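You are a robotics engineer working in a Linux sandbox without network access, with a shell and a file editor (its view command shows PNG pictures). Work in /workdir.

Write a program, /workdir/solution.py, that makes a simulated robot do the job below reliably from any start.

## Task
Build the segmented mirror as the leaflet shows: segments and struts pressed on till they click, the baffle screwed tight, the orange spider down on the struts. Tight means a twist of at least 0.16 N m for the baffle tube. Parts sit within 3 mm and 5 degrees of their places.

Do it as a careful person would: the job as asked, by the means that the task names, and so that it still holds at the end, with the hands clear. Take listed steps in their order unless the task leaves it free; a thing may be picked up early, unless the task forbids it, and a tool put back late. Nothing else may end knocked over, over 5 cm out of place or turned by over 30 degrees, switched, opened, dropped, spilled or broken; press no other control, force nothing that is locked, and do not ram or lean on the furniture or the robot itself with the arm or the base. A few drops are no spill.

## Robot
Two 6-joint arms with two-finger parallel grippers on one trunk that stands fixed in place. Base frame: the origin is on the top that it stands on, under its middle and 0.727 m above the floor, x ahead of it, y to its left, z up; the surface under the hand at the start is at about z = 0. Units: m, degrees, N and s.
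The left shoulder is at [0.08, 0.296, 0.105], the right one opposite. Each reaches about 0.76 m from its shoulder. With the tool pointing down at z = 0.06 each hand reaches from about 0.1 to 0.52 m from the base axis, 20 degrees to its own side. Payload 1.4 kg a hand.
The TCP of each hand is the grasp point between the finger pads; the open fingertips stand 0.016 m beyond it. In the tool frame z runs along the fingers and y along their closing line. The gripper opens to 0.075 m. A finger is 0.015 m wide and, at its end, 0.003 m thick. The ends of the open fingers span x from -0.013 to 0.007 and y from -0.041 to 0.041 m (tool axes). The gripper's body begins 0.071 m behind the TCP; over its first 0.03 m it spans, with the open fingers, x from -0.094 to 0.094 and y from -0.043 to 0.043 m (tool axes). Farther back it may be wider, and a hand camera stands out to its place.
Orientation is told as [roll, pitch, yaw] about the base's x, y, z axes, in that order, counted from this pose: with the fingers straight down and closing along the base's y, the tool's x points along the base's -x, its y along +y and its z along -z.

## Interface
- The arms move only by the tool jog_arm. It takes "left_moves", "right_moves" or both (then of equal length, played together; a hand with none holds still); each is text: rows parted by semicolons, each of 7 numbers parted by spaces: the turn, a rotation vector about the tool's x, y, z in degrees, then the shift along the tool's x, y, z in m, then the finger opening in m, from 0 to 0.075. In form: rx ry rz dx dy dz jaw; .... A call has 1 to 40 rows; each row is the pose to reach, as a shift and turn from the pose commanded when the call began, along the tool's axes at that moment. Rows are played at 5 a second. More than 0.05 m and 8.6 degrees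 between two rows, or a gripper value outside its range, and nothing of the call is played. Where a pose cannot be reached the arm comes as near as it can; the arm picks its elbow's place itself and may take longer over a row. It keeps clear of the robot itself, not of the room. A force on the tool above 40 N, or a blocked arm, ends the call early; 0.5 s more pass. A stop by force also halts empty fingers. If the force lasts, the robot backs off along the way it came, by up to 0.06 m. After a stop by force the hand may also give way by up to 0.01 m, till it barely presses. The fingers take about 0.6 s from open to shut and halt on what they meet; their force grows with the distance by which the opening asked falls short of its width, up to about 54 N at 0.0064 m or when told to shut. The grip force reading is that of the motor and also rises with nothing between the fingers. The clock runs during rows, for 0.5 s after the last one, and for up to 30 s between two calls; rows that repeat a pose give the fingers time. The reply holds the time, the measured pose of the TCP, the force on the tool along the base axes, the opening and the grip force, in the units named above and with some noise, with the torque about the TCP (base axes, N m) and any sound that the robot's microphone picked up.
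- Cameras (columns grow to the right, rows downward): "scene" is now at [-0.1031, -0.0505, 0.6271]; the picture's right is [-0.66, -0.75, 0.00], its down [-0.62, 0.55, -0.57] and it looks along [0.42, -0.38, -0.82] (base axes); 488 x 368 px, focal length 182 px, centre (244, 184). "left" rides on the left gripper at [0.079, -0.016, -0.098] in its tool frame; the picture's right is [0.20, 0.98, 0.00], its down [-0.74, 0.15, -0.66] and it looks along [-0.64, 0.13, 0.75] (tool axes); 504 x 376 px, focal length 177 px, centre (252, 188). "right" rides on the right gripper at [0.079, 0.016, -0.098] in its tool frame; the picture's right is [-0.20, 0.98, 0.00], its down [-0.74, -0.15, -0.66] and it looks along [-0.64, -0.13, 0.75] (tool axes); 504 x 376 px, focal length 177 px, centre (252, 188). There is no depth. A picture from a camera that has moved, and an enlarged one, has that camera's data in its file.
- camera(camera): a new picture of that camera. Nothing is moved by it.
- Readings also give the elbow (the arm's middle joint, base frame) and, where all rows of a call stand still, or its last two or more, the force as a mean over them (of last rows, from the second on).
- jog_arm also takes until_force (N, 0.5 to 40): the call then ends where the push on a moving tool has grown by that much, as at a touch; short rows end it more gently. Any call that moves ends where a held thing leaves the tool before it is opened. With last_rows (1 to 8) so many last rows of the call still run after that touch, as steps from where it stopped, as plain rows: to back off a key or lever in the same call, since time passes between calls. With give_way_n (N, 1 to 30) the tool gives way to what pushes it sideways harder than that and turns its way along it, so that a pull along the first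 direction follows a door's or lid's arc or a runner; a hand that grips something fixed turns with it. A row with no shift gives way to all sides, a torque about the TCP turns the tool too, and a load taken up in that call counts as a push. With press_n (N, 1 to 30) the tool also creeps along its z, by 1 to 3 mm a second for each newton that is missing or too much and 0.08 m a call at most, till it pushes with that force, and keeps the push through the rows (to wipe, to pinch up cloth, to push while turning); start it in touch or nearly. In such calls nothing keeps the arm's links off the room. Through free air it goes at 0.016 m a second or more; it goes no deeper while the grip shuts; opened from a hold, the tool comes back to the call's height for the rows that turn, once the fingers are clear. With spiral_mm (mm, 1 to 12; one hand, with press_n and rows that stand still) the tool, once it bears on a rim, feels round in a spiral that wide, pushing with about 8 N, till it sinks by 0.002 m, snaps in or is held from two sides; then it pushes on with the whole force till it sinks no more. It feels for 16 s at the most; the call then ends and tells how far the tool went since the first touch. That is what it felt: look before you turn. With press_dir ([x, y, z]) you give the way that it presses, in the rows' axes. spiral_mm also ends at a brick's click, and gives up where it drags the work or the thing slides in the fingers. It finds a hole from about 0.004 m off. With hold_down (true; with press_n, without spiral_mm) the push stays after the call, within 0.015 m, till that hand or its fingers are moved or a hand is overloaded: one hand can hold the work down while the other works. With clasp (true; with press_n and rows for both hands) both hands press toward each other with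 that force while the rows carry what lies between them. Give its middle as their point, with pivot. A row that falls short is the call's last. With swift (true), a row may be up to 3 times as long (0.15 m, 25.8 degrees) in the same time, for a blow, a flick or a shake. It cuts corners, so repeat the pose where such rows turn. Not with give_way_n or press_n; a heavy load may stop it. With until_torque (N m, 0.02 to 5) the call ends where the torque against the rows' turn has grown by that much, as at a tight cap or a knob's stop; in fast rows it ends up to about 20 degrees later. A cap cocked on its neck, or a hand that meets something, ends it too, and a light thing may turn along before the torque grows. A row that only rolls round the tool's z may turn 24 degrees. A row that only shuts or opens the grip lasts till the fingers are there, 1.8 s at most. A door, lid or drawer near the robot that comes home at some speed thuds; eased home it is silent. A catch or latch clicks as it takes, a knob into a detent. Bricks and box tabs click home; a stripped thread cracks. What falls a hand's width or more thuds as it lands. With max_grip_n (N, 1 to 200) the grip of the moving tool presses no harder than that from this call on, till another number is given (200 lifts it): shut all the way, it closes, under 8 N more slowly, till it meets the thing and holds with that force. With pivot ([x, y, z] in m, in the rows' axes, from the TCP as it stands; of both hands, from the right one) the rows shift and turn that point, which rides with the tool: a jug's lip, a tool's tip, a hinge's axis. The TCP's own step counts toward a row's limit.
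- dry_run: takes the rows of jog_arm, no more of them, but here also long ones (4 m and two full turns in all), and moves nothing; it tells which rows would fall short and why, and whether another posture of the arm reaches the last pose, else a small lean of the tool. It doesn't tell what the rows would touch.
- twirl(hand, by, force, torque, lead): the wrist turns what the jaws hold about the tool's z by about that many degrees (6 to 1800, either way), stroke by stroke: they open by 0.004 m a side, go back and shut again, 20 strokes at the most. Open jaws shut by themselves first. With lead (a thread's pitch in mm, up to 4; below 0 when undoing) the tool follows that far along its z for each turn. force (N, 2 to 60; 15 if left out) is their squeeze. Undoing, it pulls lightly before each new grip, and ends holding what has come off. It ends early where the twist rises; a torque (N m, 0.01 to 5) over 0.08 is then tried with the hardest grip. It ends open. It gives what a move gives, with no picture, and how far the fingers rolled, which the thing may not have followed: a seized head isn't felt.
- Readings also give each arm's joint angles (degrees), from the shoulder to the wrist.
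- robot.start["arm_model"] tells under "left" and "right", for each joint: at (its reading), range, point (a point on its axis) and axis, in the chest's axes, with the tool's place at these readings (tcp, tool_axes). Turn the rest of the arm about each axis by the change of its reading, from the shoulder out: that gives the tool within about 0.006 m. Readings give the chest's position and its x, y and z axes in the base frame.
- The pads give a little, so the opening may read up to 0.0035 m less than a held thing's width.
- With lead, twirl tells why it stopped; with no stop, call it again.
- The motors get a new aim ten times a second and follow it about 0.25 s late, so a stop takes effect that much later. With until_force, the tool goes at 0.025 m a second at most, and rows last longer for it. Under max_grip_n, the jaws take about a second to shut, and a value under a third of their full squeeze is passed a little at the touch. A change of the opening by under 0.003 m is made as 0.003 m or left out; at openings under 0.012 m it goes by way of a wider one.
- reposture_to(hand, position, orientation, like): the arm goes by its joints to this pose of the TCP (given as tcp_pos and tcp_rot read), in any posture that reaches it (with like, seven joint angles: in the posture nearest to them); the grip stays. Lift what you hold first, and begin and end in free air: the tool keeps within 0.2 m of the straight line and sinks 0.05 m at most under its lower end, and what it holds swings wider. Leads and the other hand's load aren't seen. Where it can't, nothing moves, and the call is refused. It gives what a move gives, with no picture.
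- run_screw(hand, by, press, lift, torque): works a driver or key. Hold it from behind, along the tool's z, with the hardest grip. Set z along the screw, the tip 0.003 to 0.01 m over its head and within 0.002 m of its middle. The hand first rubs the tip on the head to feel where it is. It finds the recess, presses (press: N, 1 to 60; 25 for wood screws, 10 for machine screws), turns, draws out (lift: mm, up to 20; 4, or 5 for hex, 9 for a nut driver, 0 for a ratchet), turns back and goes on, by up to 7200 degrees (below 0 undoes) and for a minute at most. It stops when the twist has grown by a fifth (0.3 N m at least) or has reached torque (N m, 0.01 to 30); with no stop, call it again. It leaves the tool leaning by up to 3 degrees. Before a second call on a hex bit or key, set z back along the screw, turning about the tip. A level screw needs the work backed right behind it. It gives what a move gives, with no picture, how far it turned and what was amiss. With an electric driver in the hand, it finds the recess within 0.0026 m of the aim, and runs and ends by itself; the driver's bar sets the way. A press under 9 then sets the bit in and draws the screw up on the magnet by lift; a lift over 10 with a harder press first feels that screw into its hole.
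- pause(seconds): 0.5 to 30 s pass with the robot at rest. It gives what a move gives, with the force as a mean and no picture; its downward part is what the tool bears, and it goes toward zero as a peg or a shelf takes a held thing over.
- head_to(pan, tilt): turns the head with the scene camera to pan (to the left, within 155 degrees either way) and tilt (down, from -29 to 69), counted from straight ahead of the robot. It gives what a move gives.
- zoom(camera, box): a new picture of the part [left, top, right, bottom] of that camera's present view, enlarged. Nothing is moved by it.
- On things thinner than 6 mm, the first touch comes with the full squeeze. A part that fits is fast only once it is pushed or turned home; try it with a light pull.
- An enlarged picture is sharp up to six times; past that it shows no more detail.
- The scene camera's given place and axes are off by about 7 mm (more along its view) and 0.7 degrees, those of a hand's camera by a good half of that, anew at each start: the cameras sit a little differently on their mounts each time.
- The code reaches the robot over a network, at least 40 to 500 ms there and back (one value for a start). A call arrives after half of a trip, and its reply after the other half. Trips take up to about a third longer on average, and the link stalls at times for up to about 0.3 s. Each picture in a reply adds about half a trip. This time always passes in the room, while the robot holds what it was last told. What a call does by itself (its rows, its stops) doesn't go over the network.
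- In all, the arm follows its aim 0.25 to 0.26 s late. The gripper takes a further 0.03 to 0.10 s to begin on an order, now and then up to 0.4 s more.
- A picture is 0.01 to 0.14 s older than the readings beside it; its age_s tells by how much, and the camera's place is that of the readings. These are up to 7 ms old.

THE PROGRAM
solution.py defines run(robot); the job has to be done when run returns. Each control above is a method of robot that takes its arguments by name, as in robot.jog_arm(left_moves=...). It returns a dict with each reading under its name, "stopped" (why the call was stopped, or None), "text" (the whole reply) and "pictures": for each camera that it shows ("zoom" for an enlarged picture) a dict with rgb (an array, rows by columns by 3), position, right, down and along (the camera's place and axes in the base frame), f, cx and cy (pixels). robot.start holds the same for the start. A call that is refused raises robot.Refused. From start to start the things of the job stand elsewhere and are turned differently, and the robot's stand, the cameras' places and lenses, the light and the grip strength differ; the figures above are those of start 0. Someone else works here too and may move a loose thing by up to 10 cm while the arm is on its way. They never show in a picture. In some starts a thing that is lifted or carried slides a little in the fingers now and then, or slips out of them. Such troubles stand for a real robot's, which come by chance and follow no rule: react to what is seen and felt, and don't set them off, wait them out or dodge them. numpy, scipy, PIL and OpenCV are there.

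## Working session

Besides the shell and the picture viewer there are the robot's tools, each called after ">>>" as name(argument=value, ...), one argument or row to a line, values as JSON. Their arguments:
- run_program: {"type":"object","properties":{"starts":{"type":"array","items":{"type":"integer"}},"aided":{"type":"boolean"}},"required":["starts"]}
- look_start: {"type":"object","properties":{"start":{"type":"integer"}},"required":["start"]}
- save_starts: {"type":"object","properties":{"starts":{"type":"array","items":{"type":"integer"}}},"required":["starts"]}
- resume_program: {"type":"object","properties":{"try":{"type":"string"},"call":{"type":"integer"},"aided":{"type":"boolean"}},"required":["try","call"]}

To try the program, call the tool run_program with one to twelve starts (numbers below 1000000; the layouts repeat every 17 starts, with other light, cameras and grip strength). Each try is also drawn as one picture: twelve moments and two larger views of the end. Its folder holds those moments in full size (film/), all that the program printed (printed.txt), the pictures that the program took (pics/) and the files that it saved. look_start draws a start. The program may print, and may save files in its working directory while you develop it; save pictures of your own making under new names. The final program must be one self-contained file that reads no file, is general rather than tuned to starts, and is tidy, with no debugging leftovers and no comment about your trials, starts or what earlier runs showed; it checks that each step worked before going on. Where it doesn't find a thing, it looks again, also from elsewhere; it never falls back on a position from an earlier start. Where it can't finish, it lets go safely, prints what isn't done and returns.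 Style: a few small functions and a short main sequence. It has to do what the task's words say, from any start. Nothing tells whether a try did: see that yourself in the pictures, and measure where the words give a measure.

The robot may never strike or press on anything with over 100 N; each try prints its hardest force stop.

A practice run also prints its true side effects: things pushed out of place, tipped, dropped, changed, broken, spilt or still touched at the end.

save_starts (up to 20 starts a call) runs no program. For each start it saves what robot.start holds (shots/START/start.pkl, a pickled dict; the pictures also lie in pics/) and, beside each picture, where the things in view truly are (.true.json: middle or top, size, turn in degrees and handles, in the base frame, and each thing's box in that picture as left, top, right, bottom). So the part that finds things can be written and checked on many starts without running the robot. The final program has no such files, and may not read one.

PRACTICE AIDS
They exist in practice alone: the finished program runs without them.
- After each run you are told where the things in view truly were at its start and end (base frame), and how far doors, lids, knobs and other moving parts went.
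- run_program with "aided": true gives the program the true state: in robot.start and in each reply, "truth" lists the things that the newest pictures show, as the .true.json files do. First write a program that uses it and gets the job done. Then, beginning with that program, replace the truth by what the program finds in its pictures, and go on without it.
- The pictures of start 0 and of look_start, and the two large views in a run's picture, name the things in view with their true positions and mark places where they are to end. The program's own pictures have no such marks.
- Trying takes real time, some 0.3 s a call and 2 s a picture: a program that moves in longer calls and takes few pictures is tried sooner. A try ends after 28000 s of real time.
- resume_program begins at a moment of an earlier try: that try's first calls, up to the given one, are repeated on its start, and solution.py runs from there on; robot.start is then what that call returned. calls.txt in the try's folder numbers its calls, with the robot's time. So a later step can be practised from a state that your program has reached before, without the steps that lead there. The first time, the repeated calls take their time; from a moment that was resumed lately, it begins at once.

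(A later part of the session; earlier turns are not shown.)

View /workdir/runs/061_start512/film.png

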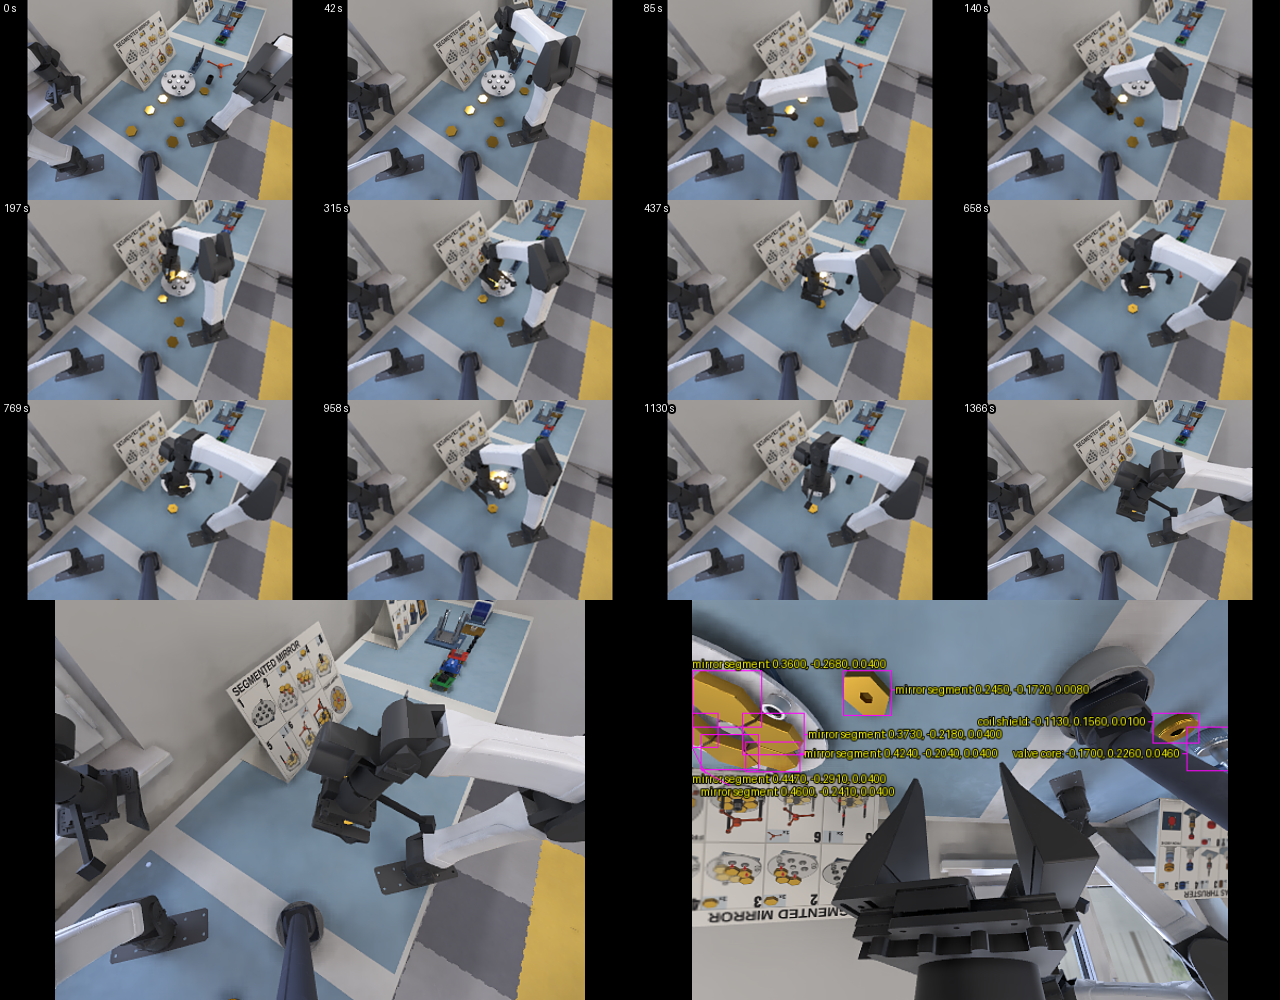

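```bash
cd /workdir; cat runs/061_start512/printed.txt; wc -l runs/061_start512/calls.txt; ls runs/061_start512; ls runs/061_start512/pics | tail -80; cat dev/g_job.py
```

```text
the mirror segment is not in the fingers; trying again
the arm was stopped on its way; trying again
the mirror segment lies the other way round; trying again
the hand was stopped on its way to the mirror segment; trying again
the hand was stopped on its way to the mirror segment; trying again
Stopped: the mirror segment could not be put on. Not done: mirror segment, baffle tube, strut, strut, strut, spider
820 runs/061_start512/calls.txt
calls.txt
film
film.png
pics
printed.txt
solution.py
682_zoom.json
682_zoom.png
684_zoom.json
684_zoom.png
705_right.json
705_right.png
707_right.json
707_right.png
710_right.json
710_right.png
712_zoom.json
712_zoom.png
716_zoom.json
716_zoom.png
722_zoom.json
722_zoom.png
724_zoom.json
724_zoom.png
739_right.json
739_right.png
741_right.json
741_right.png
744_right.json
744_right.png
746_zoom.json
746_zoom.png
749_zoom.json
749_zoom.png
754_zoom.json
754_zoom.png
756_zoom.json
756_zoom.png
772_right.json
772_right.png
774_right.json
774_right.png
776_right.json
776_right.png
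779_zoom.json
779_zoom.png
784_zoom.json
784_zoom.png
789_zoom.json
789_zoom.png
791_zoom.json
791_zoom.png
806_right.json
806_right.png
808_right.json
808_right.png
810_right.json
810_right.png
812_zoom.json
812_zoom.png
819_zoom.json
819_zoom.png
825_zoom.json
825_zoom.png
827_zoom.json
827_zoom.png
842_right.json
842_right.png
844_right.json
844_right.png
846_right.json
846_right.png
848_zoom.json
848_zoom.png
851_zoom.json
851_zoom.png
856_zoom.json
856_zoom.png
859_zoom.json
859_zoom.png
874_right.json
874_right.png
876_right.json
876_right.png
878_right.json
878_right.png
from f_find import *  #dev


# ---------------------------------------------------------------- choosing a grip

def holds(part, grip, tilt):
    """The tool's poses in a part's axes: a row of headings for each turn of the part that looks alike."""
    tip = grip.tip + UP * np.copysign(0.006 * np.sin(tilt * DEG), np.cos(tilt * DEG))
    row = [backed(grasp_pose(tip, heading * DEG, tilt * DEG), -grip.depth) for heading in grip.headings]
    return alike(np.eye(4), part)[:, None] @ row


def alike(T, part):
    return np.array(turned(T, *np.arange(0, 360, 360 / part.turns)))


def merit(bench, part, grip, tools, without=()):
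    """How well each tool pose suits for taking or leaving a part; minus infinity where it does not."""
    arm, shape, tools = bench.arm, tools.shape[:-2], tools.reshape(-1, 4, 4)
    stages = [backed(tools, share * part.standoff) for share in (0, 0.2, 0.5, 1)] + [raised(tools, part.lead + 0.025)]
    q, ok = arm.reaches(stages)
    q, ok = q.reshape(len(stages), -1, 6), ok.reshape(len(stages), -1).all(0)
    ok &= np.ptp(q, axis=0).max(1) < 60 * DEG
    room = np.full(len(tools), -np.inf)
    if ok.any():
        balls = np.vstack([hand_balls(grip.width + spare, arm.mount[:3, 3]) for spare in (-0.002, 0.014)])
        rooms = clearance(arm, q[:, ok].reshape(-1, 6), balls, bench.obstacles(without, -0.006))
        room[ok] = rooms.reshape(len(stages), -1).min(0)
    score = 100 * np.minimum(room, 0.008) - 0.2 * q[0, :, 5] ** 2 - 2 * np.maximum(q[0, :, 2] - 142 * DEG, 0)
    score -= 8 * (room < -0.002)
    for tool in bench.tried:
        score -= (steps_apart(tool, tools, 0.02, 18) < 1) * (4 if without else 2)
    return np.where(room > (-0.005 if without else 0.001), score, -np.inf).reshape(shape)


def choose(bench, part, place):
    """The loose part and the grip that suit best for a place, or else for bringing a part to a better spot."""
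    options, things = [], [thing for thing in bench.loose if thing.kind is part]
    things = [thing for thing in things if apart(thing.pose, bench.plate) < 0.1] or things
    for rank, (grip, tilt) in enumerate((grip, tilt) for grip in part.grips for tilt in grip.tilts):
        tools, there = holds(part, grip, tilt), -2.5 if abs(tilt) < STEEPEST else -6
        if grip is part.grips[0]:
            there = np.maximum(merit(bench, part, grip, place @ tools).max(0), there)
        for thing in things:
            scores = merit(bench, part, grip, thing.pose @ tools, [thing.pose]) + there
            options.append((scores.max() - 0.15 * rank, thing, grip, tools.reshape(-1, 4, 4)[scores.argmax()]))
        score, *choice = max(options, key=lambda option: option[0])
        if rank >= 2 and score > 0.5:
            break
    if score == -np.inf:
        raise Trouble(f"no {part.name} can be gripped")
    print("  choose", part.name, fmt(choice[0].pose), "tilt", round(hold_tilt(inv(choice[2]))), "score", round(score, 2))  #dbg
    return choice


def hold_tilt(in_hand):
    """By how many degrees the hand leans on a part that sits thus in it."""
    return np.arctan2(-in_hand[0, 2], -in_hand[2, 2]) / DEG


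def good_places(bench, places):
    """Those places that suit the part as it sits in the fingers, the best first and each in its best turn."""
    part = bench.held.kind
    options = np.array([alike(place, part) for place in places]).reshape(-1, part.turns, 4, 4)
    scores = merit(bench, part, bench.grip, options @ inv(bench.held.pose)) if len(options) else []
    ranking = sorted(zip(scores, options), key=lambda pair: -pair[0].max())
    return [turns[score.argmax()] for score, turns in ranking if score.max() > -3.1]


def easy_to_take(bench, part, place):
    """Whether a part that rests here can be gripped so that it can be brought a step nearer to its seat."""
    lean = tilt_of(place) / DEG
    return any(merit(bench, part, grip, place @ holds(part, grip, tilt)).max() > -1
               for grip in (part.grips[:1] if lean < 1 else part.grips)
               for tilt in grip.tilts if abs(tilt) < max(STEEPEST, lean - 30))


# ---------------------------------------------------------------- taking a part

def locate(bench, thing):
    """Put a loose thing's pose right from a close look; look round for it if it is gone."""
    part, known = thing.kind, thing.pose.copy()
    racked = [other for other in bench.loose if other.kind is STRUT and not other.views
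              and any(apart(other.pose, bench.rack @ cup) < 0.005 for cup in CUPS)]
    group = [(thing.pose, part.solids)]
    if thing in racked:
        group = [(other.pose, STICK) for other in racked] + [(bench.rack, RACK)]
    solids = [solid for T, pieces in group for solid in placed(inv(known) @ T, pieces)]
    view = bench.from_hand(box_round(known, part.solids, 0.03), [T for T, _ in group])
    if tilt_of(known) > 5 * DEG:
        seen = fit_fallen([view], fit_fallen([view, *thing.views], known, part).pose, part, 0.2)
    else:
        seen = pinpoint(view, known, part, 0.004, solids)
        if thing not in racked:
            seen.pose = upright(seen.pose[:3, 3], yaw_of(seen.pose))
    print("    locate", fmt(inv(known) @ seen.pose), round(seen.share, 2), seen.count, round(likeness(view, seen.pose, solids), 2))  #dbg
    if seen.share + likeness(view, seen.pose, solids) < 1:
        bench.loose.remove(thing)
        bench.seek(part, known)
        raise Trouble(f"the {part.name} was not where it had been")
    for T, _ in group:
        T[:] = seen.pose @ inv(known) @ T
    if thing.views and wrong_way_round(view, thing.pose, part):
        thing.pose = squared(thing.pose @ end_for_end(part.length))
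        raise Trouble(f"the {part.name} lies the other way round")


def gripping(bench):
    return abs(bench.arm.width + 0.001 - bench.grip.width) < 0.004


def check_grip(bench):
    if not gripping(bench):
        raise Trouble(f"the {bench.held.kind.name} is not in the fingers")


PADS = pose((0, 0, 0.008))


def fit_held(view, tool, held, swing=33):
    """How a part sits in the fingers now: much as before, slid down, or also swung between the pads."""
    view = copy.copy(view)
    view.stress = (0.15 if held.kind is STRUT else 1, 1)    # only its ends tell a strut's swing from a slide
    pads, solids = tool @ PADS, placed(inv(PADS) @ held.pose, held.kind.solids)
    aside, sinks = np.cross(pads[:3, 1], UP), -UP * np.arange(-0.004, 0.025, 0.001)[:, None]
    pitched = [pads @ pose(turn=(0, pitch * DEG, 0)) for pitch in range(-swing, swing + 1, 3)]
    sunk = slide([view], [pads], solids, sinks, 0.001)
    swung = slide([view], pitched, solids, np.vstack([sinks[::2] + aside * x for x in (-0.002, 0, 0.002)]), 0.0015)
    options = []
    for guess, reach, pitch, odds in ((pads, 0.001, 0.002, 1), (pads, 0.003, 0.002, 1),
                                      (sunk.pose, 0.003, 0.002, 0.9), (swung.pose, 0.004, 0.1, 0.8)):
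        found = fit([view], guess, solids, (0.001, 0.0005, 0.001, 0.01, pitch, 0.01), reach)
        shift = (found.pose - pads)[:3, 3]
        options.append((odds * strength(found) / (1 + (aside @ shift / 0.008) ** 2 + (shift[2] / 0.02) ** 2), found))
    best = max(options, key=lambda option: option[0])[1]
    k = [o[1] is best for o in options].index(True); print("    held", k, fmt(inv(pads) @ best.pose), f"{best.share:.2f} {best.count}", [round(o[0]) for o in options], "SLID" * int(norm((best.pose - pads)[:3, 3]) > 0.003 or k == 3))  #dbg
    if best.share > 0.35:
        return inv(tool) @ best.pose @ inv(PADS) @ held.pose
    if swing < 90:
        return fit_held(view, tool, held, 90)
    held.unseen = True
    raise Trouble(f"the {held.kind.name} cannot be made out in the fingers")


def look_at_held(bench, *others):
    """Measure the held part anew, in a picture that also shows it at these other poses."""
    arm, held, before = bench.arm, bench.held, bench.held.pose
    check_grip(bench)
    view = bench.from_hand(np.vstack([box_round(T, held.kind.solids, 0.025) for T in (arm.tool @ before, *others)]))
    held.pose = fit_held(view, arm.tool, held)
    if norm(turn_of(inv(before) @ held.pose)) > 10 * DEG:
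        raise Trouble(f"the {held.kind.name} has turned in the fingers")
    return view


def lift(bench):
    """Lift the gripped part; first draw it out if it has slid under the backplate's rim."""
    arm, part = bench.arm, bench.held.kind
    balls = apply(inv(bench.plate) @ arm.tool @ bench.held.pose, np.array(part.balls)[:, :3])
    covered = 0.117 - norm(balls[balls[:, 2] < -0.012, :2], axis=1).min(initial=1)
    if covered > 0:
        arm.shift(pose(polar(covered, bearing(arm.tool[:3, 3] - bench.plate[:3, 3]), 0.002)) @ arm.tool)
    arm.shift(raised(arm.tool, part.lead + 0.025))


def pick(bench, part, place):
    """Take a part of this kind and lift it."""
    arm = bench.arm
    thing, bench.grip, hold = choose(bench, part, place)
    bench.tried.append(thing.pose @ hold)
    arm.jaw = bench.grip.width + 0.014
    bench.go(backed(thing.pose @ hold, part.standoff))
    warily = {"until_force": 20} if tilt_of(thing.pose) > 5 * DEG else {}
    for distance in (part.standoff / 2, 0):
        locate(bench, thing)
        goal = backed(thing.pose @ hold, distance)
        if arm.shift(goal, **warily):
            arm.settle(goal, within=0.001)
        elif warily and steps_apart(arm.tool, goal, 0.007, 6) < 1:
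            arm.shift(raised(arm.tool, 0.0015))
        else:
            arm.shift(backed(arm.tool, part.standoff / 2))
            raise Trouble(f"the hand was stopped on its way to the {part.name}")
    arm.grip(0)
    bench.loose.remove(thing)
    in_hand = inv(arm.tool) @ thing.pose
    bench.held = Thing(part, pose((0, -(in_hand @ hold @ PADS)[1, 3], 0)) @ in_hand, thing.views)
    check_grip(bench)
    bench.tried.pop()
    lift(bench)
    look_at_held(bench)


# ---------------------------------------------------------------- setting a part down

def carry(bench, goal):
    """Bring the held part to a pose by a clear way."""
    balls = np.array(bench.held.kind.balls)
    balls[:, :3] = apply(bench.held.pose, balls[:, :3])
    bench.go(goal @ inv(bench.held.pose), [balls])


def bring(bench, goal):
    """Take the held part straight to a pose close by, and exactly so."""
    arm, held = bench.arm, bench.held
    if not arm.shift(goal @ inv(held.pose)):
        raise Trouble(f"the {held.kind.name} was stopped on its way")
    arm.settle(goal @ inv(held.pose), held.pose[:3, 3], 0.0007)


def lower(bench, place, depth=0.004, give=0.005):
    """Take the held part straight down to a depth below its place, or till it is held up; tell its height."""
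    arm = bench.arm
    offset = lambda: (arm.tool @ bench.held.pose)[:3, 3] - place[:3, 3]
    slack = arm.read[2, 3] - arm.aim[2, 3]
    for _ in range(100):
        borne = arm.read[2, 3] - arm.aim[2, 3] - slack > give or norm(arm.force) > 25
        if borne or offset()[2] < -depth or not arm.send([pose(np.r_[-0.6 * offset()[:2], -0.002]) @ arm.aim]):
            break
        print("      lower", np.round(offset() * 1e3, 1), "lag", round((arm.read[2, 3] - arm.aim[2, 3] - slack) * 1e3, 1), arm.force)  #dbg
    check_grip(bench)
    return offset()[2]


def let_go(bench):
    """Ease the push, open the fingers and draw the hand back."""
    arm, part = bench.arm, bench.held.kind
    arm.send([arm.read] * 2)
    arm.grip(bench.grip.width + 0.01)
    bench.held = None
    arm.shift(backed(arm.tool, part.standoff))


def free_spot(bench):
    """A pose on the bench for the held part from which it is easy to grip, as nearly upright as can be."""
    arm, part = bench.arm, bench.held.kind
    ground = Solid([point * (1, 1, 0) + UP * z for point in (*bench.stands, arm.chain.base) for z in (-1, 1)])
    spots = [upright(arm.chain.base + polar(radius, angle), angle)
             for radius in np.arange(0.22, 0.43, 0.04) for angle in np.radians(range(-140, 141, 8))]
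    spots = sorted((T for T in spots if ground.gap(T[:3, 3]) < 0 and bench.free_for(T, 0.05)),
                   key=lambda T: apart(T, arm.tool))
    for lean in part.rests:
        spins = range(0, 360, 15) if lean % 180 else range(0, 360 // part.turns, 20)
        attitudes = [resting(upright((0, 0, 0), spin * DEG) @ pose(turn=(0, lean * DEG, 0)), part) for spin in spins]
        for first in range(0, len(spots), 4):
            places = np.array([T @ attitude for T in spots[first:first + 4] for attitude in attitudes])
            places = places[room_round(places, np.array(part.balls), bench.bodies()) > 0.03]
            for place in good_places(bench, places):
                if easy_to_take(bench, part, place):
                    return place
    raise Trouble(f"there is no spot to put the {part.name} down")


def put_down(bench):
    """Set the held part on a free spot of the bench, to take it anew."""
    arm, held = bench.arm, bench.held
    place = free_spot(bench)
    print("  put_down", fmt(place))  #dbg
    carry(bench, raised(place, held.kind.lead + 0.025))
    if not held.unseen:
        look_at_held(bench)
    bring(bench, raised(place, 0.01))
    lower(bench, place, 0.012, 0.004)
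    T = arm.tool @ held.pose
    let_go(bench)
    if held.views or held.unseen or tilt_of(place) > DEG:
        bench.seek(held.kind, T)
    else:
        bench.loose.append(Thing(held.kind, upright(T[:3, 3], yaw_of(T))))


# ---------------------------------------------------------------- putting a part on

def sight_backplate(bench, view, part_pose, part):
    """The backplate's pose in a view that also shows a part."""
    view = copy.copy(view)
    view.bodies = [body for body in view.bodies if body[0] is not bench.plate] + [(part_pose, part.solids)]
    found = fit([view], bench.plate, bench.built, (0.003, 0.003, 0.001, 0.005, 0.005, 0.01), 0.004)
    print("      plate", fmt(inv(bench.plate) @ found.pose), round(found.share, 2), found.count)  #dbg
    if found.share < 0.35:
        raise Trouble("the backplate cannot be made out")
    return found.pose


def sight_place(bench, seat):
    """A seat's pose, from the same picture as the held part's."""
    view = look_at_held(bench, bench.plate @ seat)
    return sight_backplate(bench, view, bench.arm.tool @ bench.held.pose, bench.held.kind) @ seat


def feel_for_seat(bench, place):
    """Feel round with a part that bears on the rim of its seat; tell where that leaves the seat."""
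    arm = bench.arm
    arm.send([arm.read])
    arm.send([arm.aim] * 3, press_n=8, spiral_mm=4, press_dir=[float(c) for c in -arm.aim[2, :3]])
    print("      spiral", fmt(inv(place) @ arm.tool @ bench.held.pose), arm.reply["text"].split("\n")[-3:])  #dbg
    return pose(((arm.tool @ bench.held.pose)[:3, 3] - place[:3, 3]) * (1, 1, 0)) @ place


def press(bench):
    """Push the held part down till it clicks."""
    arm = bench.arm
    for _ in range(14):
        if any("snap" in sound or "click" in sound for sound in arm.heard):
            return
        if norm(arm.force) > 33 or not arm.send([raised(arm.aim, -0.0015)]):
            break
        print("      press", arm.force, arm.heard)  #dbg
    if not any("snap" in sound or "click" in sound for sound in arm.heard):
        raise Trouble(f"the {bench.held.kind.name} did not click")


def sweep(bench, place):
    """The postures that turn the baffle clockwise as far as the arm can, from about where the hand is."""
    arm, tip = bench.arm, apply(place, BAFFLE.grips[0].tip)
    headings = bearing(tip - arm.chain.base) + np.radians(np.arange(110, -111, -10))
    tools = np.array([grasp_pose(tip, heading) for heading in headings])
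    postures, ok = arm.reaches(tools)
    ok &= clearance(arm, postures, hand_balls(0.05, arm.mount[:3, 3]), bench.obstacles()) > 0.005
    if not ok.any():
        raise Trouble("the hand has no room to turn the baffle")
    stretches = ndimage.label(ok)[0]
    nearest = (norm(turn_of(inv(arm.tool) @ tools), axis=1) + 10 * ~ok).argmin()
    return postures[stretches == stretches[nearest]]


def stroke(bench, postures, **options):
    """Grip the baffle anew at the first posture and turn it through them; tell how far it went."""
    arm = bench.arm
    arm.send([arm.read])
    arm.grip(bench.grip.width + 0.013)
    arm.follow(postures[abs(postures - arm.q).max(1).argmin()::-1])
    arm.grip(0, force=30)
    check_grip(bench)
    arm.follow(postures, **options)
    return abs(arm.q - postures[0])[5]


def resists(arm):
    """Whether what the fingers hold stands a firm twist."""
    arm.send([arm.aim @ pose(turn=(0, 0, 5 * DEG))] * 3)
    print("      proof", arm.reply[arm.side + "_ft_torque"])  #dbg
    return arm.twist > 0.33


def screw(bench, place):
    """Turn the baffle down its thread until it is tight; undo it if it jams at the start."""
    arm, postures, turns = bench.arm, sweep(bench, place), 0
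    for _ in range(40):
        turns += stroke(bench, postures, until_torque=0.4) / (2 * np.pi)
        print("      stroke", round(turns * 360), arm.reply["stopped"], arm.reply[arm.side + "_ft_torque"], arm.force, fmt(inv(place) @ arm.tool))  #dbg
        if (arm.reply["stopped"] or arm.twist > 0.25) and resists(arm) or turns > 5:
            break
    if turns < 1.5:
        for _ in range(2 + int(2 * np.pi * turns / max(np.ptp(postures[:, 5]), 0.5))):
            stroke(bench, postures[::-1])
        raise Trouble("the baffle jammed on its thread")
    if arm.twist < 0.33:
        raise Trouble("the baffle does not get tight")


def check_seated(bench, part, seat):
    """See from a picture that a part sits on its seat; if not, it counts as loose again."""
    place = bench.plate @ seat
    view = bench.from_hand(box_round(place, part.solids, 0.04))
    seen = max((fit_fallen([view], raised(place, rise), part, 0.5) for rise in (0, 0.006, 0.012)), key=strength)
    miss = inv(sight_backplate(bench, view, seen.pose, part) @ seat) @ seen.pose
    print("    seated", part.name, fmt(miss), round(seen.share, 2), seen.count)  #dbg
    if seen.share < 0.4:
        bench.seek(part, place)
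    elif norm(miss[:3, 3]) > 0.004 or tilt_of(miss) > 2.5 * DEG:
        bench.loose.append(Thing(part, seen.pose, (view,)))
    else:
        return
    raise Trouble(f"the {part.name} is not down on its seat")


def put_on(bench, seat):
    """Set the held part on its seat, given in the backplate's axes, and make it fast."""
    arm, held, part = bench.arm, bench.held, bench.held.kind
    carry(bench, raised(bench.plate @ seat, part.lead + 0.025))
    bench.tried.append(bench.plate @ seat @ inv(held.pose))
    for height in (0.028, 0.022):
        bring(bench, raised(sight_place(bench, seat), height))
    place = sight_place(bench, seat)
    place = pose(OFFSET) @ place  #dbg
    arm.heard.clear()
    if lower(bench, place) > part.lead / 2:
        place = feel_for_seat(bench, place)
        if lower(bench, place) > part.lead / 2:
            raise Trouble(f"the {part.name} does not find its seat")
    if part is STRUT and hold_tilt(held.pose) > 45:
        let_go(bench)
        bench.loose.append(Thing(part, bench.plate @ seat))
        raise Trouble("the strut has to be gripped from higher up to be pressed")
    if part is BAFFLE:
        screw(bench, place)
    elif part is not SPIDER:
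        press(bench)
    let_go(bench)
    if part is SPIDER:
        check_seated(bench, part, seat)


def recover(bench):
    """After a mishap, come clear, and look for a part that has left the fingers."""
    arm, held = bench.arm, bench.held
    arm.send([arm.read])
    if held and gripping(bench):
        arm.shift(raised(arm.tool, held.kind.lead + 0.015))
    elif held:
        lost, bench.held = arm.tool @ held.pose, None
        print("      LOST at", fmt(lost), arm.width)  #dbg
        arm.grip(bench.grip.width + 0.014)
        arm.shift(backed(arm.tool, 0.04))
        bench.seek(held.kind, lost)


def well_held(bench):
    """Whether the part sits in the fingers so that it can be put on."""
    held, grip = bench.held, bench.held.kind.grips[0]
    return bench.grip is grip and not held.unseen and min(grip.tilts) - 10 < hold_tilt(held.pose) < max(grip.tilts) + 6


def mount(bench, part, seat):
    """Fetch a part and put it on, trying again after each mishap."""
    bench.tried.clear()
    for _ in range(20):
        if not bench.held and bench.missing(part, 1) > 0:
            bench.survey({part: 1})
        if not bench.held and bench.missing(part, 1) > 0:
            raise Trouble(f"no {part.name} is to be found")
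        try:
            if not bench.held:
                pick(bench, part, bench.plate @ seat)
            for place in good_places(bench, [bench.plate @ seat]) if well_held(bench) else []:
                put_on(bench, inv(bench.plate) @ place)
                bench.built += placed(inv(bench.plate) @ place, part.solids)
                return
            put_down(bench)
        except Trouble as trouble:
            print(f"{trouble}; trying again")
            recover(bench)
    raise Trouble(f"the {part.name} could not be put on")


def stand_clear(bench):
    """Set down whatever is still held, and draw the hand back from the mirror."""
    arm = bench.arm
    if bench.held:
        try:
            put_down(bench)
        except Trouble:
            if bench.held:
                lower(bench, upright((arm.tool @ bench.held.pose)[:3, 3] * (1, 1, 0)), 0.02)
                let_go(bench)
    for swing in (60, -60, 35, -35, 0):
        if bench.step_back(swing):
            return


STEPS = ([(SEGMENT, peg) for peg in PEGS] + [(BAFFLE, pose(UP * 0.002))] + [(STRUT, socket) for socket in SOCKETS]
         + [(SPIDER, pose(UP * 0.1165))])
OFFSET = (0, 0, 0)  #dbg
```

```bash
cd /workdir; cat dev/d_arm.py dev/e_plan.py
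```

```text
from c_vision import *  #dev
from b_parts import *  #dev


# ---------------------------------------------------------------- the arm

OPEN = 0.075
LINK_RADIUS = 0.045
JOINTS = [0, 1, 3, 4, 5, 6]
POINTING_DOWN = pose(turn=(0, np.pi, 0))


class Trouble(Exception):
    """A step did not work out."""


def finger_level(height, jaw, side):
    """The corners of a finger's cross-section at a height above its tip."""
    thick = np.interp(height, [0, 0.027, 0.076], [0.0029, 0.007, 0.0259])
    return [(x, side * (jaw / 2 + y), 0.014 - height)
            for x in (0.0055 + 0.031 * height, -0.0068 - 0.86 * height)
            for y in (0.043 * height - 0.0002, thick)]


def hand_solids(jaw, colour=None):
    pieces = [(0, 0.027, colour), (0.027, 0.055, colour), (0.055, 0.082, None)]
    fingers = [Solid(finger_level(a, jaw, side) + finger_level(b, jaw, side), c)
               for side in (1, -1) for a, b, c in pieces]
    return fingers + [block((-0.094, 0.012), (-0.055, 0.055), (-0.17, -0.06))]


def hand_balls(jaw, camera):
    """Balls (x, y, z, radius) that fill the hand, in the tool's axes."""
    balls = row_of_balls((-0.044, 0, -0.11), (-0.044, 0, -0.17), 0.033, 3)
    balls += row_of_balls((-0.02, camera[1], -0.11), camera + (0, 0, -0.008), 0.009, 7)
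    balls += [(*(camera + (0.005, 0, -0.006)), 0.019)]
    for y in (-0.036, -0.012, 0.012, 0.036):
        balls += row_of_balls((-0.078, y, -0.082), (-0.004, y, -0.082), 0.018, 5)
    for side, height in itertools.product((1, -1), (0.002, 0.01, 0.019, 0.03, 0.043, 0.057, 0.072)):
        corners = np.array(finger_level(height, jaw, side))
        radius = abs(corners[1, 1] - corners[0, 1]) / 2 + 0.0005
        front, back = corners[:2].mean(0) - (radius / 2, 0, 0), corners[2:].mean(0) + (radius, 0, 0)
        balls += row_of_balls(front, back, radius, 3 + int(height / 0.015))
    return np.array(balls)


class Chain:
    """The kinematics of one arm, for many postures at once."""

    def __init__(self, start, side):
        model, chest = start["arm_model"][side], np.array(start["chest position"])
        self.rest, self.limits = np.radians(model["at"])[JOINTS], np.radians(model["range"])[JOINTS]
        self.points, axes = np.array(model["point"])[JOINTS] + chest, np.array(model["axis"])[JOINTS]
        self.axes = axes / norm(axes, axis=1)[:, None]
        self.home = pose(model["tcp"] + chest, Rotation.from_matrix(model["tool_axes"]).inv().as_rotvec())
        self.base = self.points[0] * (1, 1, 0)

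    def frames(self, q):
        """The tool's poses, and the joints' points and axes."""
        q = np.atleast_2d(q)
        R, shift, points, axes = np.tile(np.eye(3), (len(q), 1, 1)), np.zeros((len(q), 3)), [], []
        for point, axis, angle in zip(self.points, self.axes, (q - self.rest).T[:, :, None, None]):
            points.append(R @ point + shift)
            axes.append(R @ axis)
            K = np.cross(np.eye(3), axis)
            R = R @ (np.eye(3) + np.sin(angle) * K + (1 - np.cos(angle)) * K @ K)
            shift = points[-1] - R @ point
        T = np.tile(np.eye(4), (len(q), 1, 1))
        T[:, :3, :3], T[:, :3, 3] = R, shift
        return T @ self.home, np.stack(points, 1), np.stack(axes, 1)

    def solve(self, goals, seed=None):
        """Postures for the poses, and whether each pose is reached."""
        goals = np.reshape(goals, (-1, 4, 4))
        q = np.tile(np.radians([0, 15, 100, 45, 90, 0]) if seed is None else seed, (len(goals), 1))
        if seed is None:
            wrist = goals[:, :3] @ (-0.044, 0, -0.17, 1) - self.base
            way = np.arctan2(wrist[:, 1], wrist[:, 0]) - bearing(self.points[3] - self.base)
            q[:, 0] = self.rest[0] + way * self.axes[0, 2]
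        for _ in range(30):
            T, points, axes = self.frames(q)
            miss = np.c_[goals[:, :3, 3] - T[:, :3, 3], 0.1 * turn_of(goals @ inv(T))]
            if abs(miss).max() < 1e-6:
                break
            slope = np.concatenate([np.cross(axes, T[:, None, :3, 3] - points), 0.1 * axes], 2)
            step = np.linalg.solve(slope @ slope.swapaxes(1, 2) + 1e-5 * np.eye(6), slope @ miss[..., None])
            q = q + step[..., 0] / np.maximum(1, abs(step).max(1) / 0.5)
        return q, norm(miss, axis=1) < 2e-4

    def burden(self, q):
        """The torque of the arm's own weight on each joint."""
        _, points, axes = self.frames(q)
        load = np.zeros(points.shape[:2])
        hand = points[:, 5] - 0.03 * axes[:, 5] * self.axes[5, 2]
        for joint, mass, centre in ((1, 1.4, points[:, 1:3].mean(1)), (2, 1.0, points[:, 2:4].mean(1)),
                                    (3, 0.5, points[:, 4]), (5, 0.9, hand)):
            moment = np.cross(centre[:, None] - points[:, :joint + 1], -9.8 * mass * UP)
            load[:, :joint + 1] += (moment * axes[:, :joint + 1]).sum(2)
        return load


class Arm:
    """One arm, moved by where its tool truly is: its readings are put right by what it has seen."""

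    def __init__(self, robot, side):
        self.robot, self.side, self.chain = robot, side, Chain(robot.start, side)
        self.error, self.sightings, self.heard = np.zeros(18), [], []
        self.q, self.jaw = self.chain.rest, OPEN
        self.note(robot.start)
        self.aim = self.read
        self.lens = robot.start["pictures"][side]
        self.told_mount = self.mount = inv(self.read) @ told_camera(self.lens)

    def note(self, reply):
        self.reply = reply
        turn = Rotation.from_euler("xyz", reply[self.side + "_tcp_rot"], degrees=True).as_rotvec()
        self.read = pose(reply[self.side + "_tcp_pos"], turn) @ POINTING_DOWN
        self.width = reply[self.side + "_gripper_width"]
        self.force, self.twist = np.array(reply[self.side + "_contact_force"]), reply[self.side + "_ft_torque"][2]
        self.take_posture(self.read, np.radians(reply[self.side + "_joint angles"])[JOINTS])
        self.heard += re.findall(r"heard: (.*)", reply["text"])
        return reply

    def take_posture(self, read, seed):
        self.read_q = self.chain.solve(read, seed)[0][0]
        self.q = self.read_q + self.offsets(self.read_q)[0]
        self.tool = self.chain.frames(self.q)[0][0]

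    def offsets(self, q, error=None):
        """How far the joints truly stand from their readings."""
        error = self.error if error is None else error
        return error[:6] + error[6:12] * self.chain.burden(q)

    def motor_angles(self, q):
        return q - self.offsets(q - self.offsets(q))

    def reaches(self, goals, seed=None):
        """Postures for the poses, and whether each lies well within the joints' ranges."""
        q, ok = self.chain.solve(goals, seed)
        room = abs(self.motor_angles(q) - self.chain.limits.mean(1)) - np.ptp(self.chain.limits, axis=1) / 2
        return q, ok & (room.max(1) < -2 * DEG) & (q[:, 2] > 28 * DEG) & (q[:, 2] < 157 * DEG)

    def calibrate(self, plate):
        """Fit the joints' errors and the backplate's pose to all sightings of the backplate."""
        q, seen = (np.array(column) for column in zip(*self.sightings))
        doubt = np.r_[np.array([0.7, 1.5, 1.5, 3, 3, 3, 0.1, 0.15, 0.2, 0.5, 0.5, 0.1]) * DEG,
                      [0.001] * 3, [0.4 * DEG] * 3]

        def misfit(x):
            error = x[:18] * doubt
            cameras = self.chain.frames(q + self.offsets(q, error))[0] @ pose(error[12:15], error[15:]) @ self.mount
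            miss = inv(moved(x)) @ cameras @ seen
            return np.r_[miss[:, :3, 3].ravel() / 0.0007, turn_of(miss).ravel() / (0.25 * DEG), x[:18]]

        moved = lambda x: upright(np.r_[plate[:2, 3] + 0.01 * x[18:20], PLATE_TOP], yaw_of(plate) + 0.01 * x[20])
        x = least_squares(misfit, np.r_[self.error / doubt, 0, 0, 0], loss="soft_l1", f_scale=3, max_nfev=12).x
        self.error = x[:18] * doubt
        self.take_posture(self.read, self.read_q)
        return moved(x)

    def tool_at(self, read_q):
        return self.chain.frames(read_q + self.offsets(read_q))[0][0]

    def camera(self, read_q=None):
        tool = self.tool if read_q is None else self.tool_at(read_q)
        return tool @ pose(self.error[12:15], self.error[15:]) @ self.mount

    def find_fingers(self):
        """Learn where the hand camera truly sits from the outline of the open fingers."""
        fingers = hand_solids(self.width, "dark")
        view = self.look(apply(self.tool, [(x, y, 0) for x in (-0.025, 0.025) for y in (-0.06, 0.06)]))
        view.camera, view.bodies = self.mount, []
        rough = max((slide([view], [pose(UP * z)], fingers, grid(0.012, 0.0015), 0.001)
                     for z in np.arange(-0.012, 0.013, 0.003)), key=lambda match: match.share)
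        seen = fit([view], rough.pose, fingers, [0.004] * 3 + [1e-5] * 3, 0.002)
        print("    fingers", fmt(seen.pose), rough.share, seen.share)  #dbg
        if seen.share > 0.4:
            self.mount = inv(seen.pose) @ self.mount

    def send(self, aims, **options):
        """Play commanded poses as rows; tell whether they were played to the end."""
        aims = [*between(self.aim, aims[0], 1 + int(steps_apart(self.aim, aims[0], 0.04, 8))), *aims[1:]]
        for first in range(0, len(aims), 40):
            part = aims[first:first + 40]
            rows = [np.r_[turn_of(T) / DEG, T[:3, 3], self.jaw] for T in inv(self.aim) @ part]
            text = ";".join(" ".join(f"{value:.5f}" for value in row) for row in rows)
            try:
                reply = self.note(self.robot.jog_arm(**{self.side + "_moves": text}, **options))
            except self.robot.Refused as refusal:
                raise Trouble("a move was refused") from refusal
            short = bool(reply["stopped"]) or "out of reach" in reply["text"]
            self.aim = self.read if short or "press_n" in options else part[-1]
            if short:
                return False
        return True

    def follow(self, postures, pace=1.0, **options):
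        """Go through the postures, gently at the ends and where the elbow is nearly straight."""
        line = np.vstack([np.linspace(a, b, 25) for a, b in zip([self.q, *postures], postures)])
        T = self.chain.frames(line)[0]
        effort = np.maximum(steps_apart(T[:-1], T[1:], 0.03, 6), abs(np.diff(14 / np.maximum(line[:, 2], 20 * DEG))))
        run = np.r_[0, np.cumsum(effort / pace + 1e-9)]
        count = int(run[-1]) + 3
        speeds = np.minimum(np.minimum(np.arange(count) + 1, np.arange(count, 0, -1)), 3)
        marks = np.cumsum(np.r_[speeds, 0]) / speeds.sum() * run[-1]
        q = np.array([np.interp(marks, run, joint) for joint in line.T]).T
        arrived = self.send(self.chain.frames(self.motor_angles(q))[0], **options)
        if steps_apart(self.aim, self.read, 0.006, 2) > 1:
            self.aim = self.read
        return arrived

    def shift(self, goal, **options):
        """Go straight to a pose."""
        return self.follow(self.chain.solve(between(self.tool, goal, 6), self.q)[0], 0.5, **options)

    def settle(self, goal, point=(0, 0, 0), within=0.0005):
        """Work off the joints' friction until a point that rides with the tool is where it should be."""
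        for _ in range(8):
            miss = inv(self.tool) @ goal
            shift, turn = apply(miss, point) - point, turn_of(miss)
            blocked = norm(self.force) > 22 or steps_apart(self.aim, self.read, 0.012, 4) > 1
            if norm(shift) < within and norm(turn) < 0.5 * DEG or blocked:
                break
            turn = turn * (norm(turn) > 0.35 * DEG)
            step = pose(point + shift, turn) @ pose(np.negative(point))
            self.send([self.aim @ step] * 2)

    def grip(self, jaw, force=200):
        self.jaw = jaw
        return self.send([self.aim] * 3, max_grip_n=force)

    def solids(self):
        """The whole arm, roughly, in the base's axes."""
        joints = self.chain.frames(self.q)[1][0, 1:]
        cube = 0.04 * np.array(list(itertools.product((-1, 1), repeat=3)))
        links = [Solid(np.vstack([a + cube, b + cube])) for a, b in zip(joints, joints[1:])]
        return links + placed(self.tool, hand_solids(self.jaw) + [block((0, 0.1), (-0.035, 0.035), (-0.125, -0.085))])

    def look(self, points=None, bodies=()):
        """A picture from the hand camera, enlarged round these points if any are given."""
        picture = photograph(self.robot, self.side, View(self.lens, self.camera()), points)
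        self.take_posture(told_camera(picture) @ inv(self.told_mount), self.read_q)
        return View(picture, self.camera(), [(self.tool, hand_solids(self.width)), *bodies])


def grasp_pose(tip, heading, tilt=0.0):
    """The tool's pose with the middle of its fingertips at a point, leaning out along a heading."""
    return upright(tip, heading) @ pose(turn=(0, -tilt, 0)) @ POINTING_DOWN @ pose((0.0006, 0, -0.014))
from d_arm import *  #dev


# ---------------------------------------------------------------- keeping clear

def room_round(poses, balls, bodies, links=None):
    """For each pose, the least room between the bodies and balls (x, y, z, radius) that ride with it."""
    centres, radii = balls[:, :3] @ poses[:, :3, :3].swapaxes(1, 2) + poses[:, None, :3, 3], balls[:, 3]
    if links is not None:
        centres, radii = np.concatenate([centres, links], 1), np.r_[radii, [LINK_RADIUS] * links.shape[1]]
    radii = np.broadcast_to(radii, centres.shape[:2])
    room = np.full(radii.shape, 0.05)
    for place, solids in bodies:
        local = apply(inv(place), centres)
        for solid in solids:
            near = ((local - solid.middle) ** 2).sum(2) < (solid.radius + radii + 0.05) ** 2
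            room[near] = np.minimum(room[near], solid.gap(local[near]) - radii[near])
    return room.min(1)


def clearance(arm, postures, balls, bodies):
    """For each posture, the least room between the bodies and the arm with these balls at its tool."""
    tools, joints, _ = arm.chain.frames(postures)
    links = [np.linspace(joints[:, k], joints[:, k + 1], count, axis=1) for k, count in ((1, 6), (2, 6), (3, 2))]
    return room_round(tools, balls, bodies, np.concatenate(links, 1)[:, 3:])


def ways(arm, goal):
    """Ways to a posture, the shortest first: straight, or with the arm drawn in or up as it swings."""
    drawn = [grasp_pose(arm.chain.base + polar(r, 0, z), 0, tilt * DEG)
             for r in (0.11, 0.16, 0.22, 0.28, 0.35, 0.42, 0.5) for z in (0.06, 0.09, 0.12, 0.15, 0.19, 0.24, 0.3)
             for tilt in (0, 20, 40, 60)]
    folds, ok = arm.reaches(drawn)
    options = [[goal]]
    for fold in folds[ok]:
        first, last = (np.r_[q[0], fold[1:5], q[5]] for q in (arm.q, goal))
        options += [[(first + last) / 2, goal], [first, goal], [last, goal], [first, last, goal]]
    length = lambda way: norm(np.diff([arm.q, *way], axis=0) * (1, 1, 1, 0.6, 0.6, 0.3), axis=1).sum()
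    return sorted(options, key=length)


def route(arm, goal, balls, bodies, margin=0.025):
    """A way to a posture that keeps a margin from the bodies, or as much of it as its ends do."""
    ends = clearance(arm, [arm.q, goal], balls, bodies) - 0.002
    options = ways(arm, goal)
    for wanted in (margin, margin / 3):
        for way in options:
            for hop in (12 * DEG, 2 * DEG):
                line = np.vstack([np.linspace(a, b, 2 + int(abs(b - a).max() / hop))
                                  for a, b in zip([arm.q, *way], way)])
                gone = np.array([abs(line - end).max(1) for end in (arm.q, goal)])
                needed = np.minimum((ends[:, None] + 0.02 * gone).min(0), wanted)
                if (clearance(arm, line, balls, bodies) < needed).any():
                    break
            else:
                return way
    raise Trouble("no clear way for the arm")


def draw_in(arm):
    """Lift the hand and draw it straight back toward its shoulder."""
    radius = norm(arm.tool[:2, 3] - arm.chain.base[:2])
    folds = arm.reaches([grasp_pose(arm.chain.base + (r, 0, 0.165), 0, 15 * DEG) for r in (radius - 0.015, 0.17)])[0]
    arm.follow([np.r_[arm.q[0], fold[1:5], arm.q[5] * share] for fold, share in zip(folds, (1, 0))])
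```

```bash
cd /workdir; cut -c1-170 runs/061_start512/calls.txt | sed -n '255,520p'; cat tmp/t_replay.py; cat tmp/t_sheet.py
```

```text
255 374.9 s jog_arm
256 375.1 s zoom
257 377.2 s jog_arm
258 378.7 s jog_arm
259 380.6 s jog_arm
260 380.8 s zoom
261 383.8 s jog_arm
262 384.7 s jog_arm
263 386.4 s jog_arm
264 388.3 s jog_arm
265 392.4 s jog_arm
266 392.6 s camera
267 396.1 s jog_arm
268 396.3 s camera
269 399.9 s jog_arm
270 400.1 s camera
271 413.2 s jog_arm
272 413.4 s zoom
273 414.6 s jog_arm
274 420.6 s jog_arm
275 420.8 s zoom
276 423.5 s jog_arm
277 424.6 s jog_arm
278 424.8 s zoom
279 426.8 s jog_arm
280 428.7 s jog_arm
281 429.6 s jog_arm
282 433.8 s jog_arm
283 434.0 s zoom
284 436.8 s jog_arm
285 437.9 s jog_arm
286 438.1 s zoom
287 440.7 s jog_arm
288 441.8 s jog_arm
289 443.0 s jog_arm
290 444.0 s jog_arm
291 445.5 s jog_arm
292 447.4 s jog_arm
293 447.5 s zoom
294 455.2 s jog_arm
295 455.4 s zoom
296 457.5 s jog_arm
297 458.6 s jog_arm
298 459.7 s jog_arm
299 460.8 s jog_arm
300 461.7 s jog_arm
301 462.5 s jog_arm
302 463.4 s jog_arm
303 464.3 s jog_arm
304 465.2 s jog_arm
305 466.1 s jog_arm
306 467.0 s jog_arm
307 468.1 s jog_arm
308 469.6 s jog_arm
309 471.9 s jog_arm
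310 475.0 s jog_arm
311 475.2 s camera
312 478.6 s jog_arm
313 478.8 s camera
314 482.4 s jog_arm
315 482.6 s camera
316 494.8 s jog_arm
317 494.9 s zoom
318 497.4 s jog_arm
319 498.4 s jog_arm
320 499.5 s jog_arm
321 500.6 s jog_arm
322 500.8 s zoom
323 503.2 s jog_arm
324 505.1 s jog_arm
325 506.0 s jog_arm
326 510.1 s jog_arm
327 510.2 s zoom
328 512.8 s jog_arm
329 513.9 s jog_arm
330 515.0 s jog_arm
331 515.2 s zoom
332 517.8 s jog_arm
333 518.9 s jog_arm
334 520.4 s jog_arm
335 522.2 s jog_arm
336 522.4 s zoom
337 530.0 s jog_arm
338 530.1 s zoom
339 532.3 s jog_arm
340 533.4 s jog_arm
341 534.5 s jog_arm
342 535.4 s jog_arm
343 536.2 s jog_arm
344 537.1 s jog_arm
345 538.0 s jog_arm
346 538.9 s jog_arm
347 539.7 s jog_arm
348 540.9 s jog_arm
349 542.2 s jog_arm
350 544.5 s jog_arm
351 547.9 s jog_arm
352 548.0 s camera
353 551.5 s jog_arm
354 551.6 s camera
355 555.3 s jog_arm
356 555.5 s camera
357 565.5 s jog_arm
358 565.7 s zoom
359 568.2 s jog_arm
360 569.3 s jog_arm
361 569.5 s zoom
362 572.1 s jog_arm
363 573.2 s jog_arm
364 574.2 s jog_arm
365 575.7 s jog_arm
366 577.6 s jog_arm
367 577.8 s zoom
368 584.4 s jog_arm
369 584.6 s zoom
370 586.7 s jog_arm
371 587.8 s jog_arm
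372 588.9 s jog_arm
373 590.0 s jog_arm
374 591.0 s jog_arm
375 592.0 s jog_arm
376 592.9 s jog_arm
377 593.7 s jog_arm
378 594.6 s jog_arm
379 595.5 s jog_arm
380 596.4 s jog_arm
381 597.4 s jog_arm
382 598.7 s jog_arm
383 601.0 s jog_arm
384 604.3 s jog_arm
385 604.5 s camera
386 608.0 s jog_arm
387 608.1 s camera
388 611.8 s jog_arm
389 612.0 s camera
390 621.9 s jog_arm
391 622.1 s zoom
392 624.6 s jog_arm
393 625.7 s jog_arm
394 625.9 s zoom
395 628.4 s jog_arm
396 629.9 s jog_arm
397 631.8 s jog_arm
398 632.0 s zoom
399 638.8 s jog_arm
400 639.0 s zoom
401 641.0 s jog_arm
402 642.1 s jog_arm
403 643.2 s jog_arm
404 644.4 s jog_arm
405 645.2 s jog_arm
406 646.1 s jog_arm
407 647.0 s jog_arm
408 647.9 s jog_arm
409 648.8 s jog_arm
410 649.6 s jog_arm
411 650.7 s jog_arm
412 652.2 s jog_arm
413 654.5 s jog_arm
414 657.6 s jog_arm
415 657.8 s camera
416 661.5 s jog_arm
417 661.6 s camera
418 665.3 s jog_arm
419 665.5 s camera
420 675.2 s jog_arm
421 675.4 s zoom
422 677.9 s jog_arm
423 679.0 s jog_arm
424 679.2 s zoom
425 681.8 s jog_arm
426 682.9 s jog_arm
427 684.4 s jog_arm
428 686.2 s jog_arm
429 686.4 s zoom
430 694.2 s jog_arm
431 694.4 s zoom
432 696.5 s jog_arm
433 697.6 s jog_arm
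434 698.7 s jog_arm
435 699.8 s jog_arm
436 700.7 s jog_arm
437 701.6 s jog_arm
438 702.5 s jog_arm
439 703.4 s jog_arm
440 704.3 s jog_arm
441 705.1 s jog_arm
442 706.2 s jog_arm
443 707.7 s jog_arm
444 710.0 s jog_arm
445 713.9 s jog_arm
446 714.1 s camera
447 717.7 s jog_arm
448 717.9 s camera
449 721.5 s jog_arm
450 721.7 s camera
451 730.7 s jog_arm
452 730.9 s zoom
453 733.5 s jog_arm
454 734.5 s jog_arm
455 735.6 s jog_arm
456 735.8 s zoom
457 738.4 s jog_arm
458 739.4 s jog_arm
459 740.9 s jog_arm
460 742.8 s jog_arm
461 743.0 s zoom
462 750.0 s jog_arm
463 750.1 s zoom
464 752.3 s jog_arm
465 753.4 s jog_arm
466 754.5 s jog_arm
467 755.6 s jog_arm
468 756.4 s jog_arm
469 757.3 s jog_arm
470 758.2 s jog_arm
471 759.1 s jog_arm
472 760.0 s jog_arm
473 760.8 s jog_arm
474 761.9 s jog_arm
475 763.4 s jog_arm
476 765.7 s jog_arm
477 769.4 s jog_arm
478 769.6 s camera
479 773.0 s jog_arm
480 773.2 s camera
481 776.9 s jog_arm
482 777.0 s camera
483 786.1 s jog_arm
484 786.3 s zoom
485 788.8 s jog_arm
486 789.9 s jog_arm
487 790.1 s zoom
488 792.8 s jog_arm
489 793.8 s jog_arm
490 795.0 s jog_arm
491 796.1 s jog_arm
492 797.1 s jog_arm
493 798.2 s jog_arm
494 799.7 s jog_arm
495 801.6 s jog_arm
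496 801.8 s zoom
497 809.2 s jog_arm
498 809.4 s zoom
499 811.4 s jog_arm
500 812.5 s jog_arm
501 813.6 s jog_arm
502 814.7 s jog_arm
503 815.6 s jog_arm
504 816.5 s jog_arm
505 817.4 s jog_arm
506 818.2 s jog_arm
507 819.1 s jog_arm
508 820.0 s jog_arm
509 820.9 s jog_arm
510 822.0 s jog_arm
511 823.4 s jog_arm
512 825.7 s jog_arm
513 828.9 s jog_arm
514 829.0 s camera
515 832.5 s jog_arm
516 832.6 s camera
517 836.3 s jog_arm
518 836.5 s camera
519 846.4 s jog_arm
520 846.5 s zoom
import sys,json,glob,pickle; sys.path.insert(0,'/workdir')
import solution; from solution import *
solution.VERB=False
def pics(run):
    out={}
    for f in sorted(glob.glob(f'/workdir/runs/{run}/pics/*.png')):
        n=int(f.split('/')[-1].split('_')[0])
        if n: p=json.load(open(f[:-3]+'json')); p['rgb']=cv2.imread(f)[...,::-1].copy(); out[n]=p
    return out
class Fake:
    Refused=KeyError
def setup(run,start):
    P=pics(run); Q=list(P); r=Fake(); r.start=pickle.load(open(f'/workdir/shots/{start}/start.pkl','rb'))
    def photo(robot,camera,whole,points=None):
        n=Q.pop(0); return P[n]
    solution.photograph=photo
    def follow(self,postures,pace=1,**k):
        q=self.motor_angles(np.array(postures[-1])[None])[0]; self.read=self.aim=self.chain.frames(q)[0][0]; self.take_posture(self.read,q); return True
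    Arm.follow=follow; solution.ROBOT[0]=r
    b=Bench(r); b.find_backplate(); b.orient(b.calibrate()); b.survey({FULL_RACK:1,SEGMENT:6,BAFFLE:1,SPIDER:1})
    return b,P,Q
if __name__=='__main__':
    b,P,Q=setup('055_start502',502); print(Q[:5]); print(fmt(b.plate),np.round(b.arm.error[:12]/DEG,2),np.round(b.arm.error[12:]*1e3,1))
    for t in b.loose: print(t.kind.name,fmt(t.pose))
    import os; os.chdir('runs/055_start502'); checkpoint(b,0)
import sys,cv2,numpy as np,glob
run,cols,sc=sys.argv[1],int(sys.argv[2]),float(sys.argv[3])
ims=[]
for n in sys.argv[4:]:
    f=glob.glob(f'/workdir/runs/{run}/pics/{int(n):03d}_*.png')[0]
    im=cv2.imread(f); im=cv2.resize(im,(int(504*sc),int(376*sc)),interpolation=cv2.INTER_AREA if sc<1 else cv2.INTER_CUBIC)
    cv2.putText(im,n,(4,16),0,0.55,(0,255,255),2); ims.append(im)
while len(ims)%cols: ims.append(ims[0]*0)
cv2.imwrite('/workdir/tmp/a.png',np.vstack([np.hstack(ims[i:i+cols]) for i in range(0,len(ims),cols)]))
```

>>> save_starts(
  starts=[512,515,507,517],
)

```text
shots/512: start.pkl, pics/000_scene.true.json, pics/000_right.true.json, pics/000_left.true.json
shots/515: start.pkl, pics/000_scene.true.json, pics/000_right.true.json, pics/000_left.true.json
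shots/507: start.pkl, pics/000_scene.true.json, pics/000_right.true.json, pics/000_left.true.json
shots/517: start.pkl, pics/000_scene.true.json, pics/000_right.true.json, pics/000_left.true.json
```

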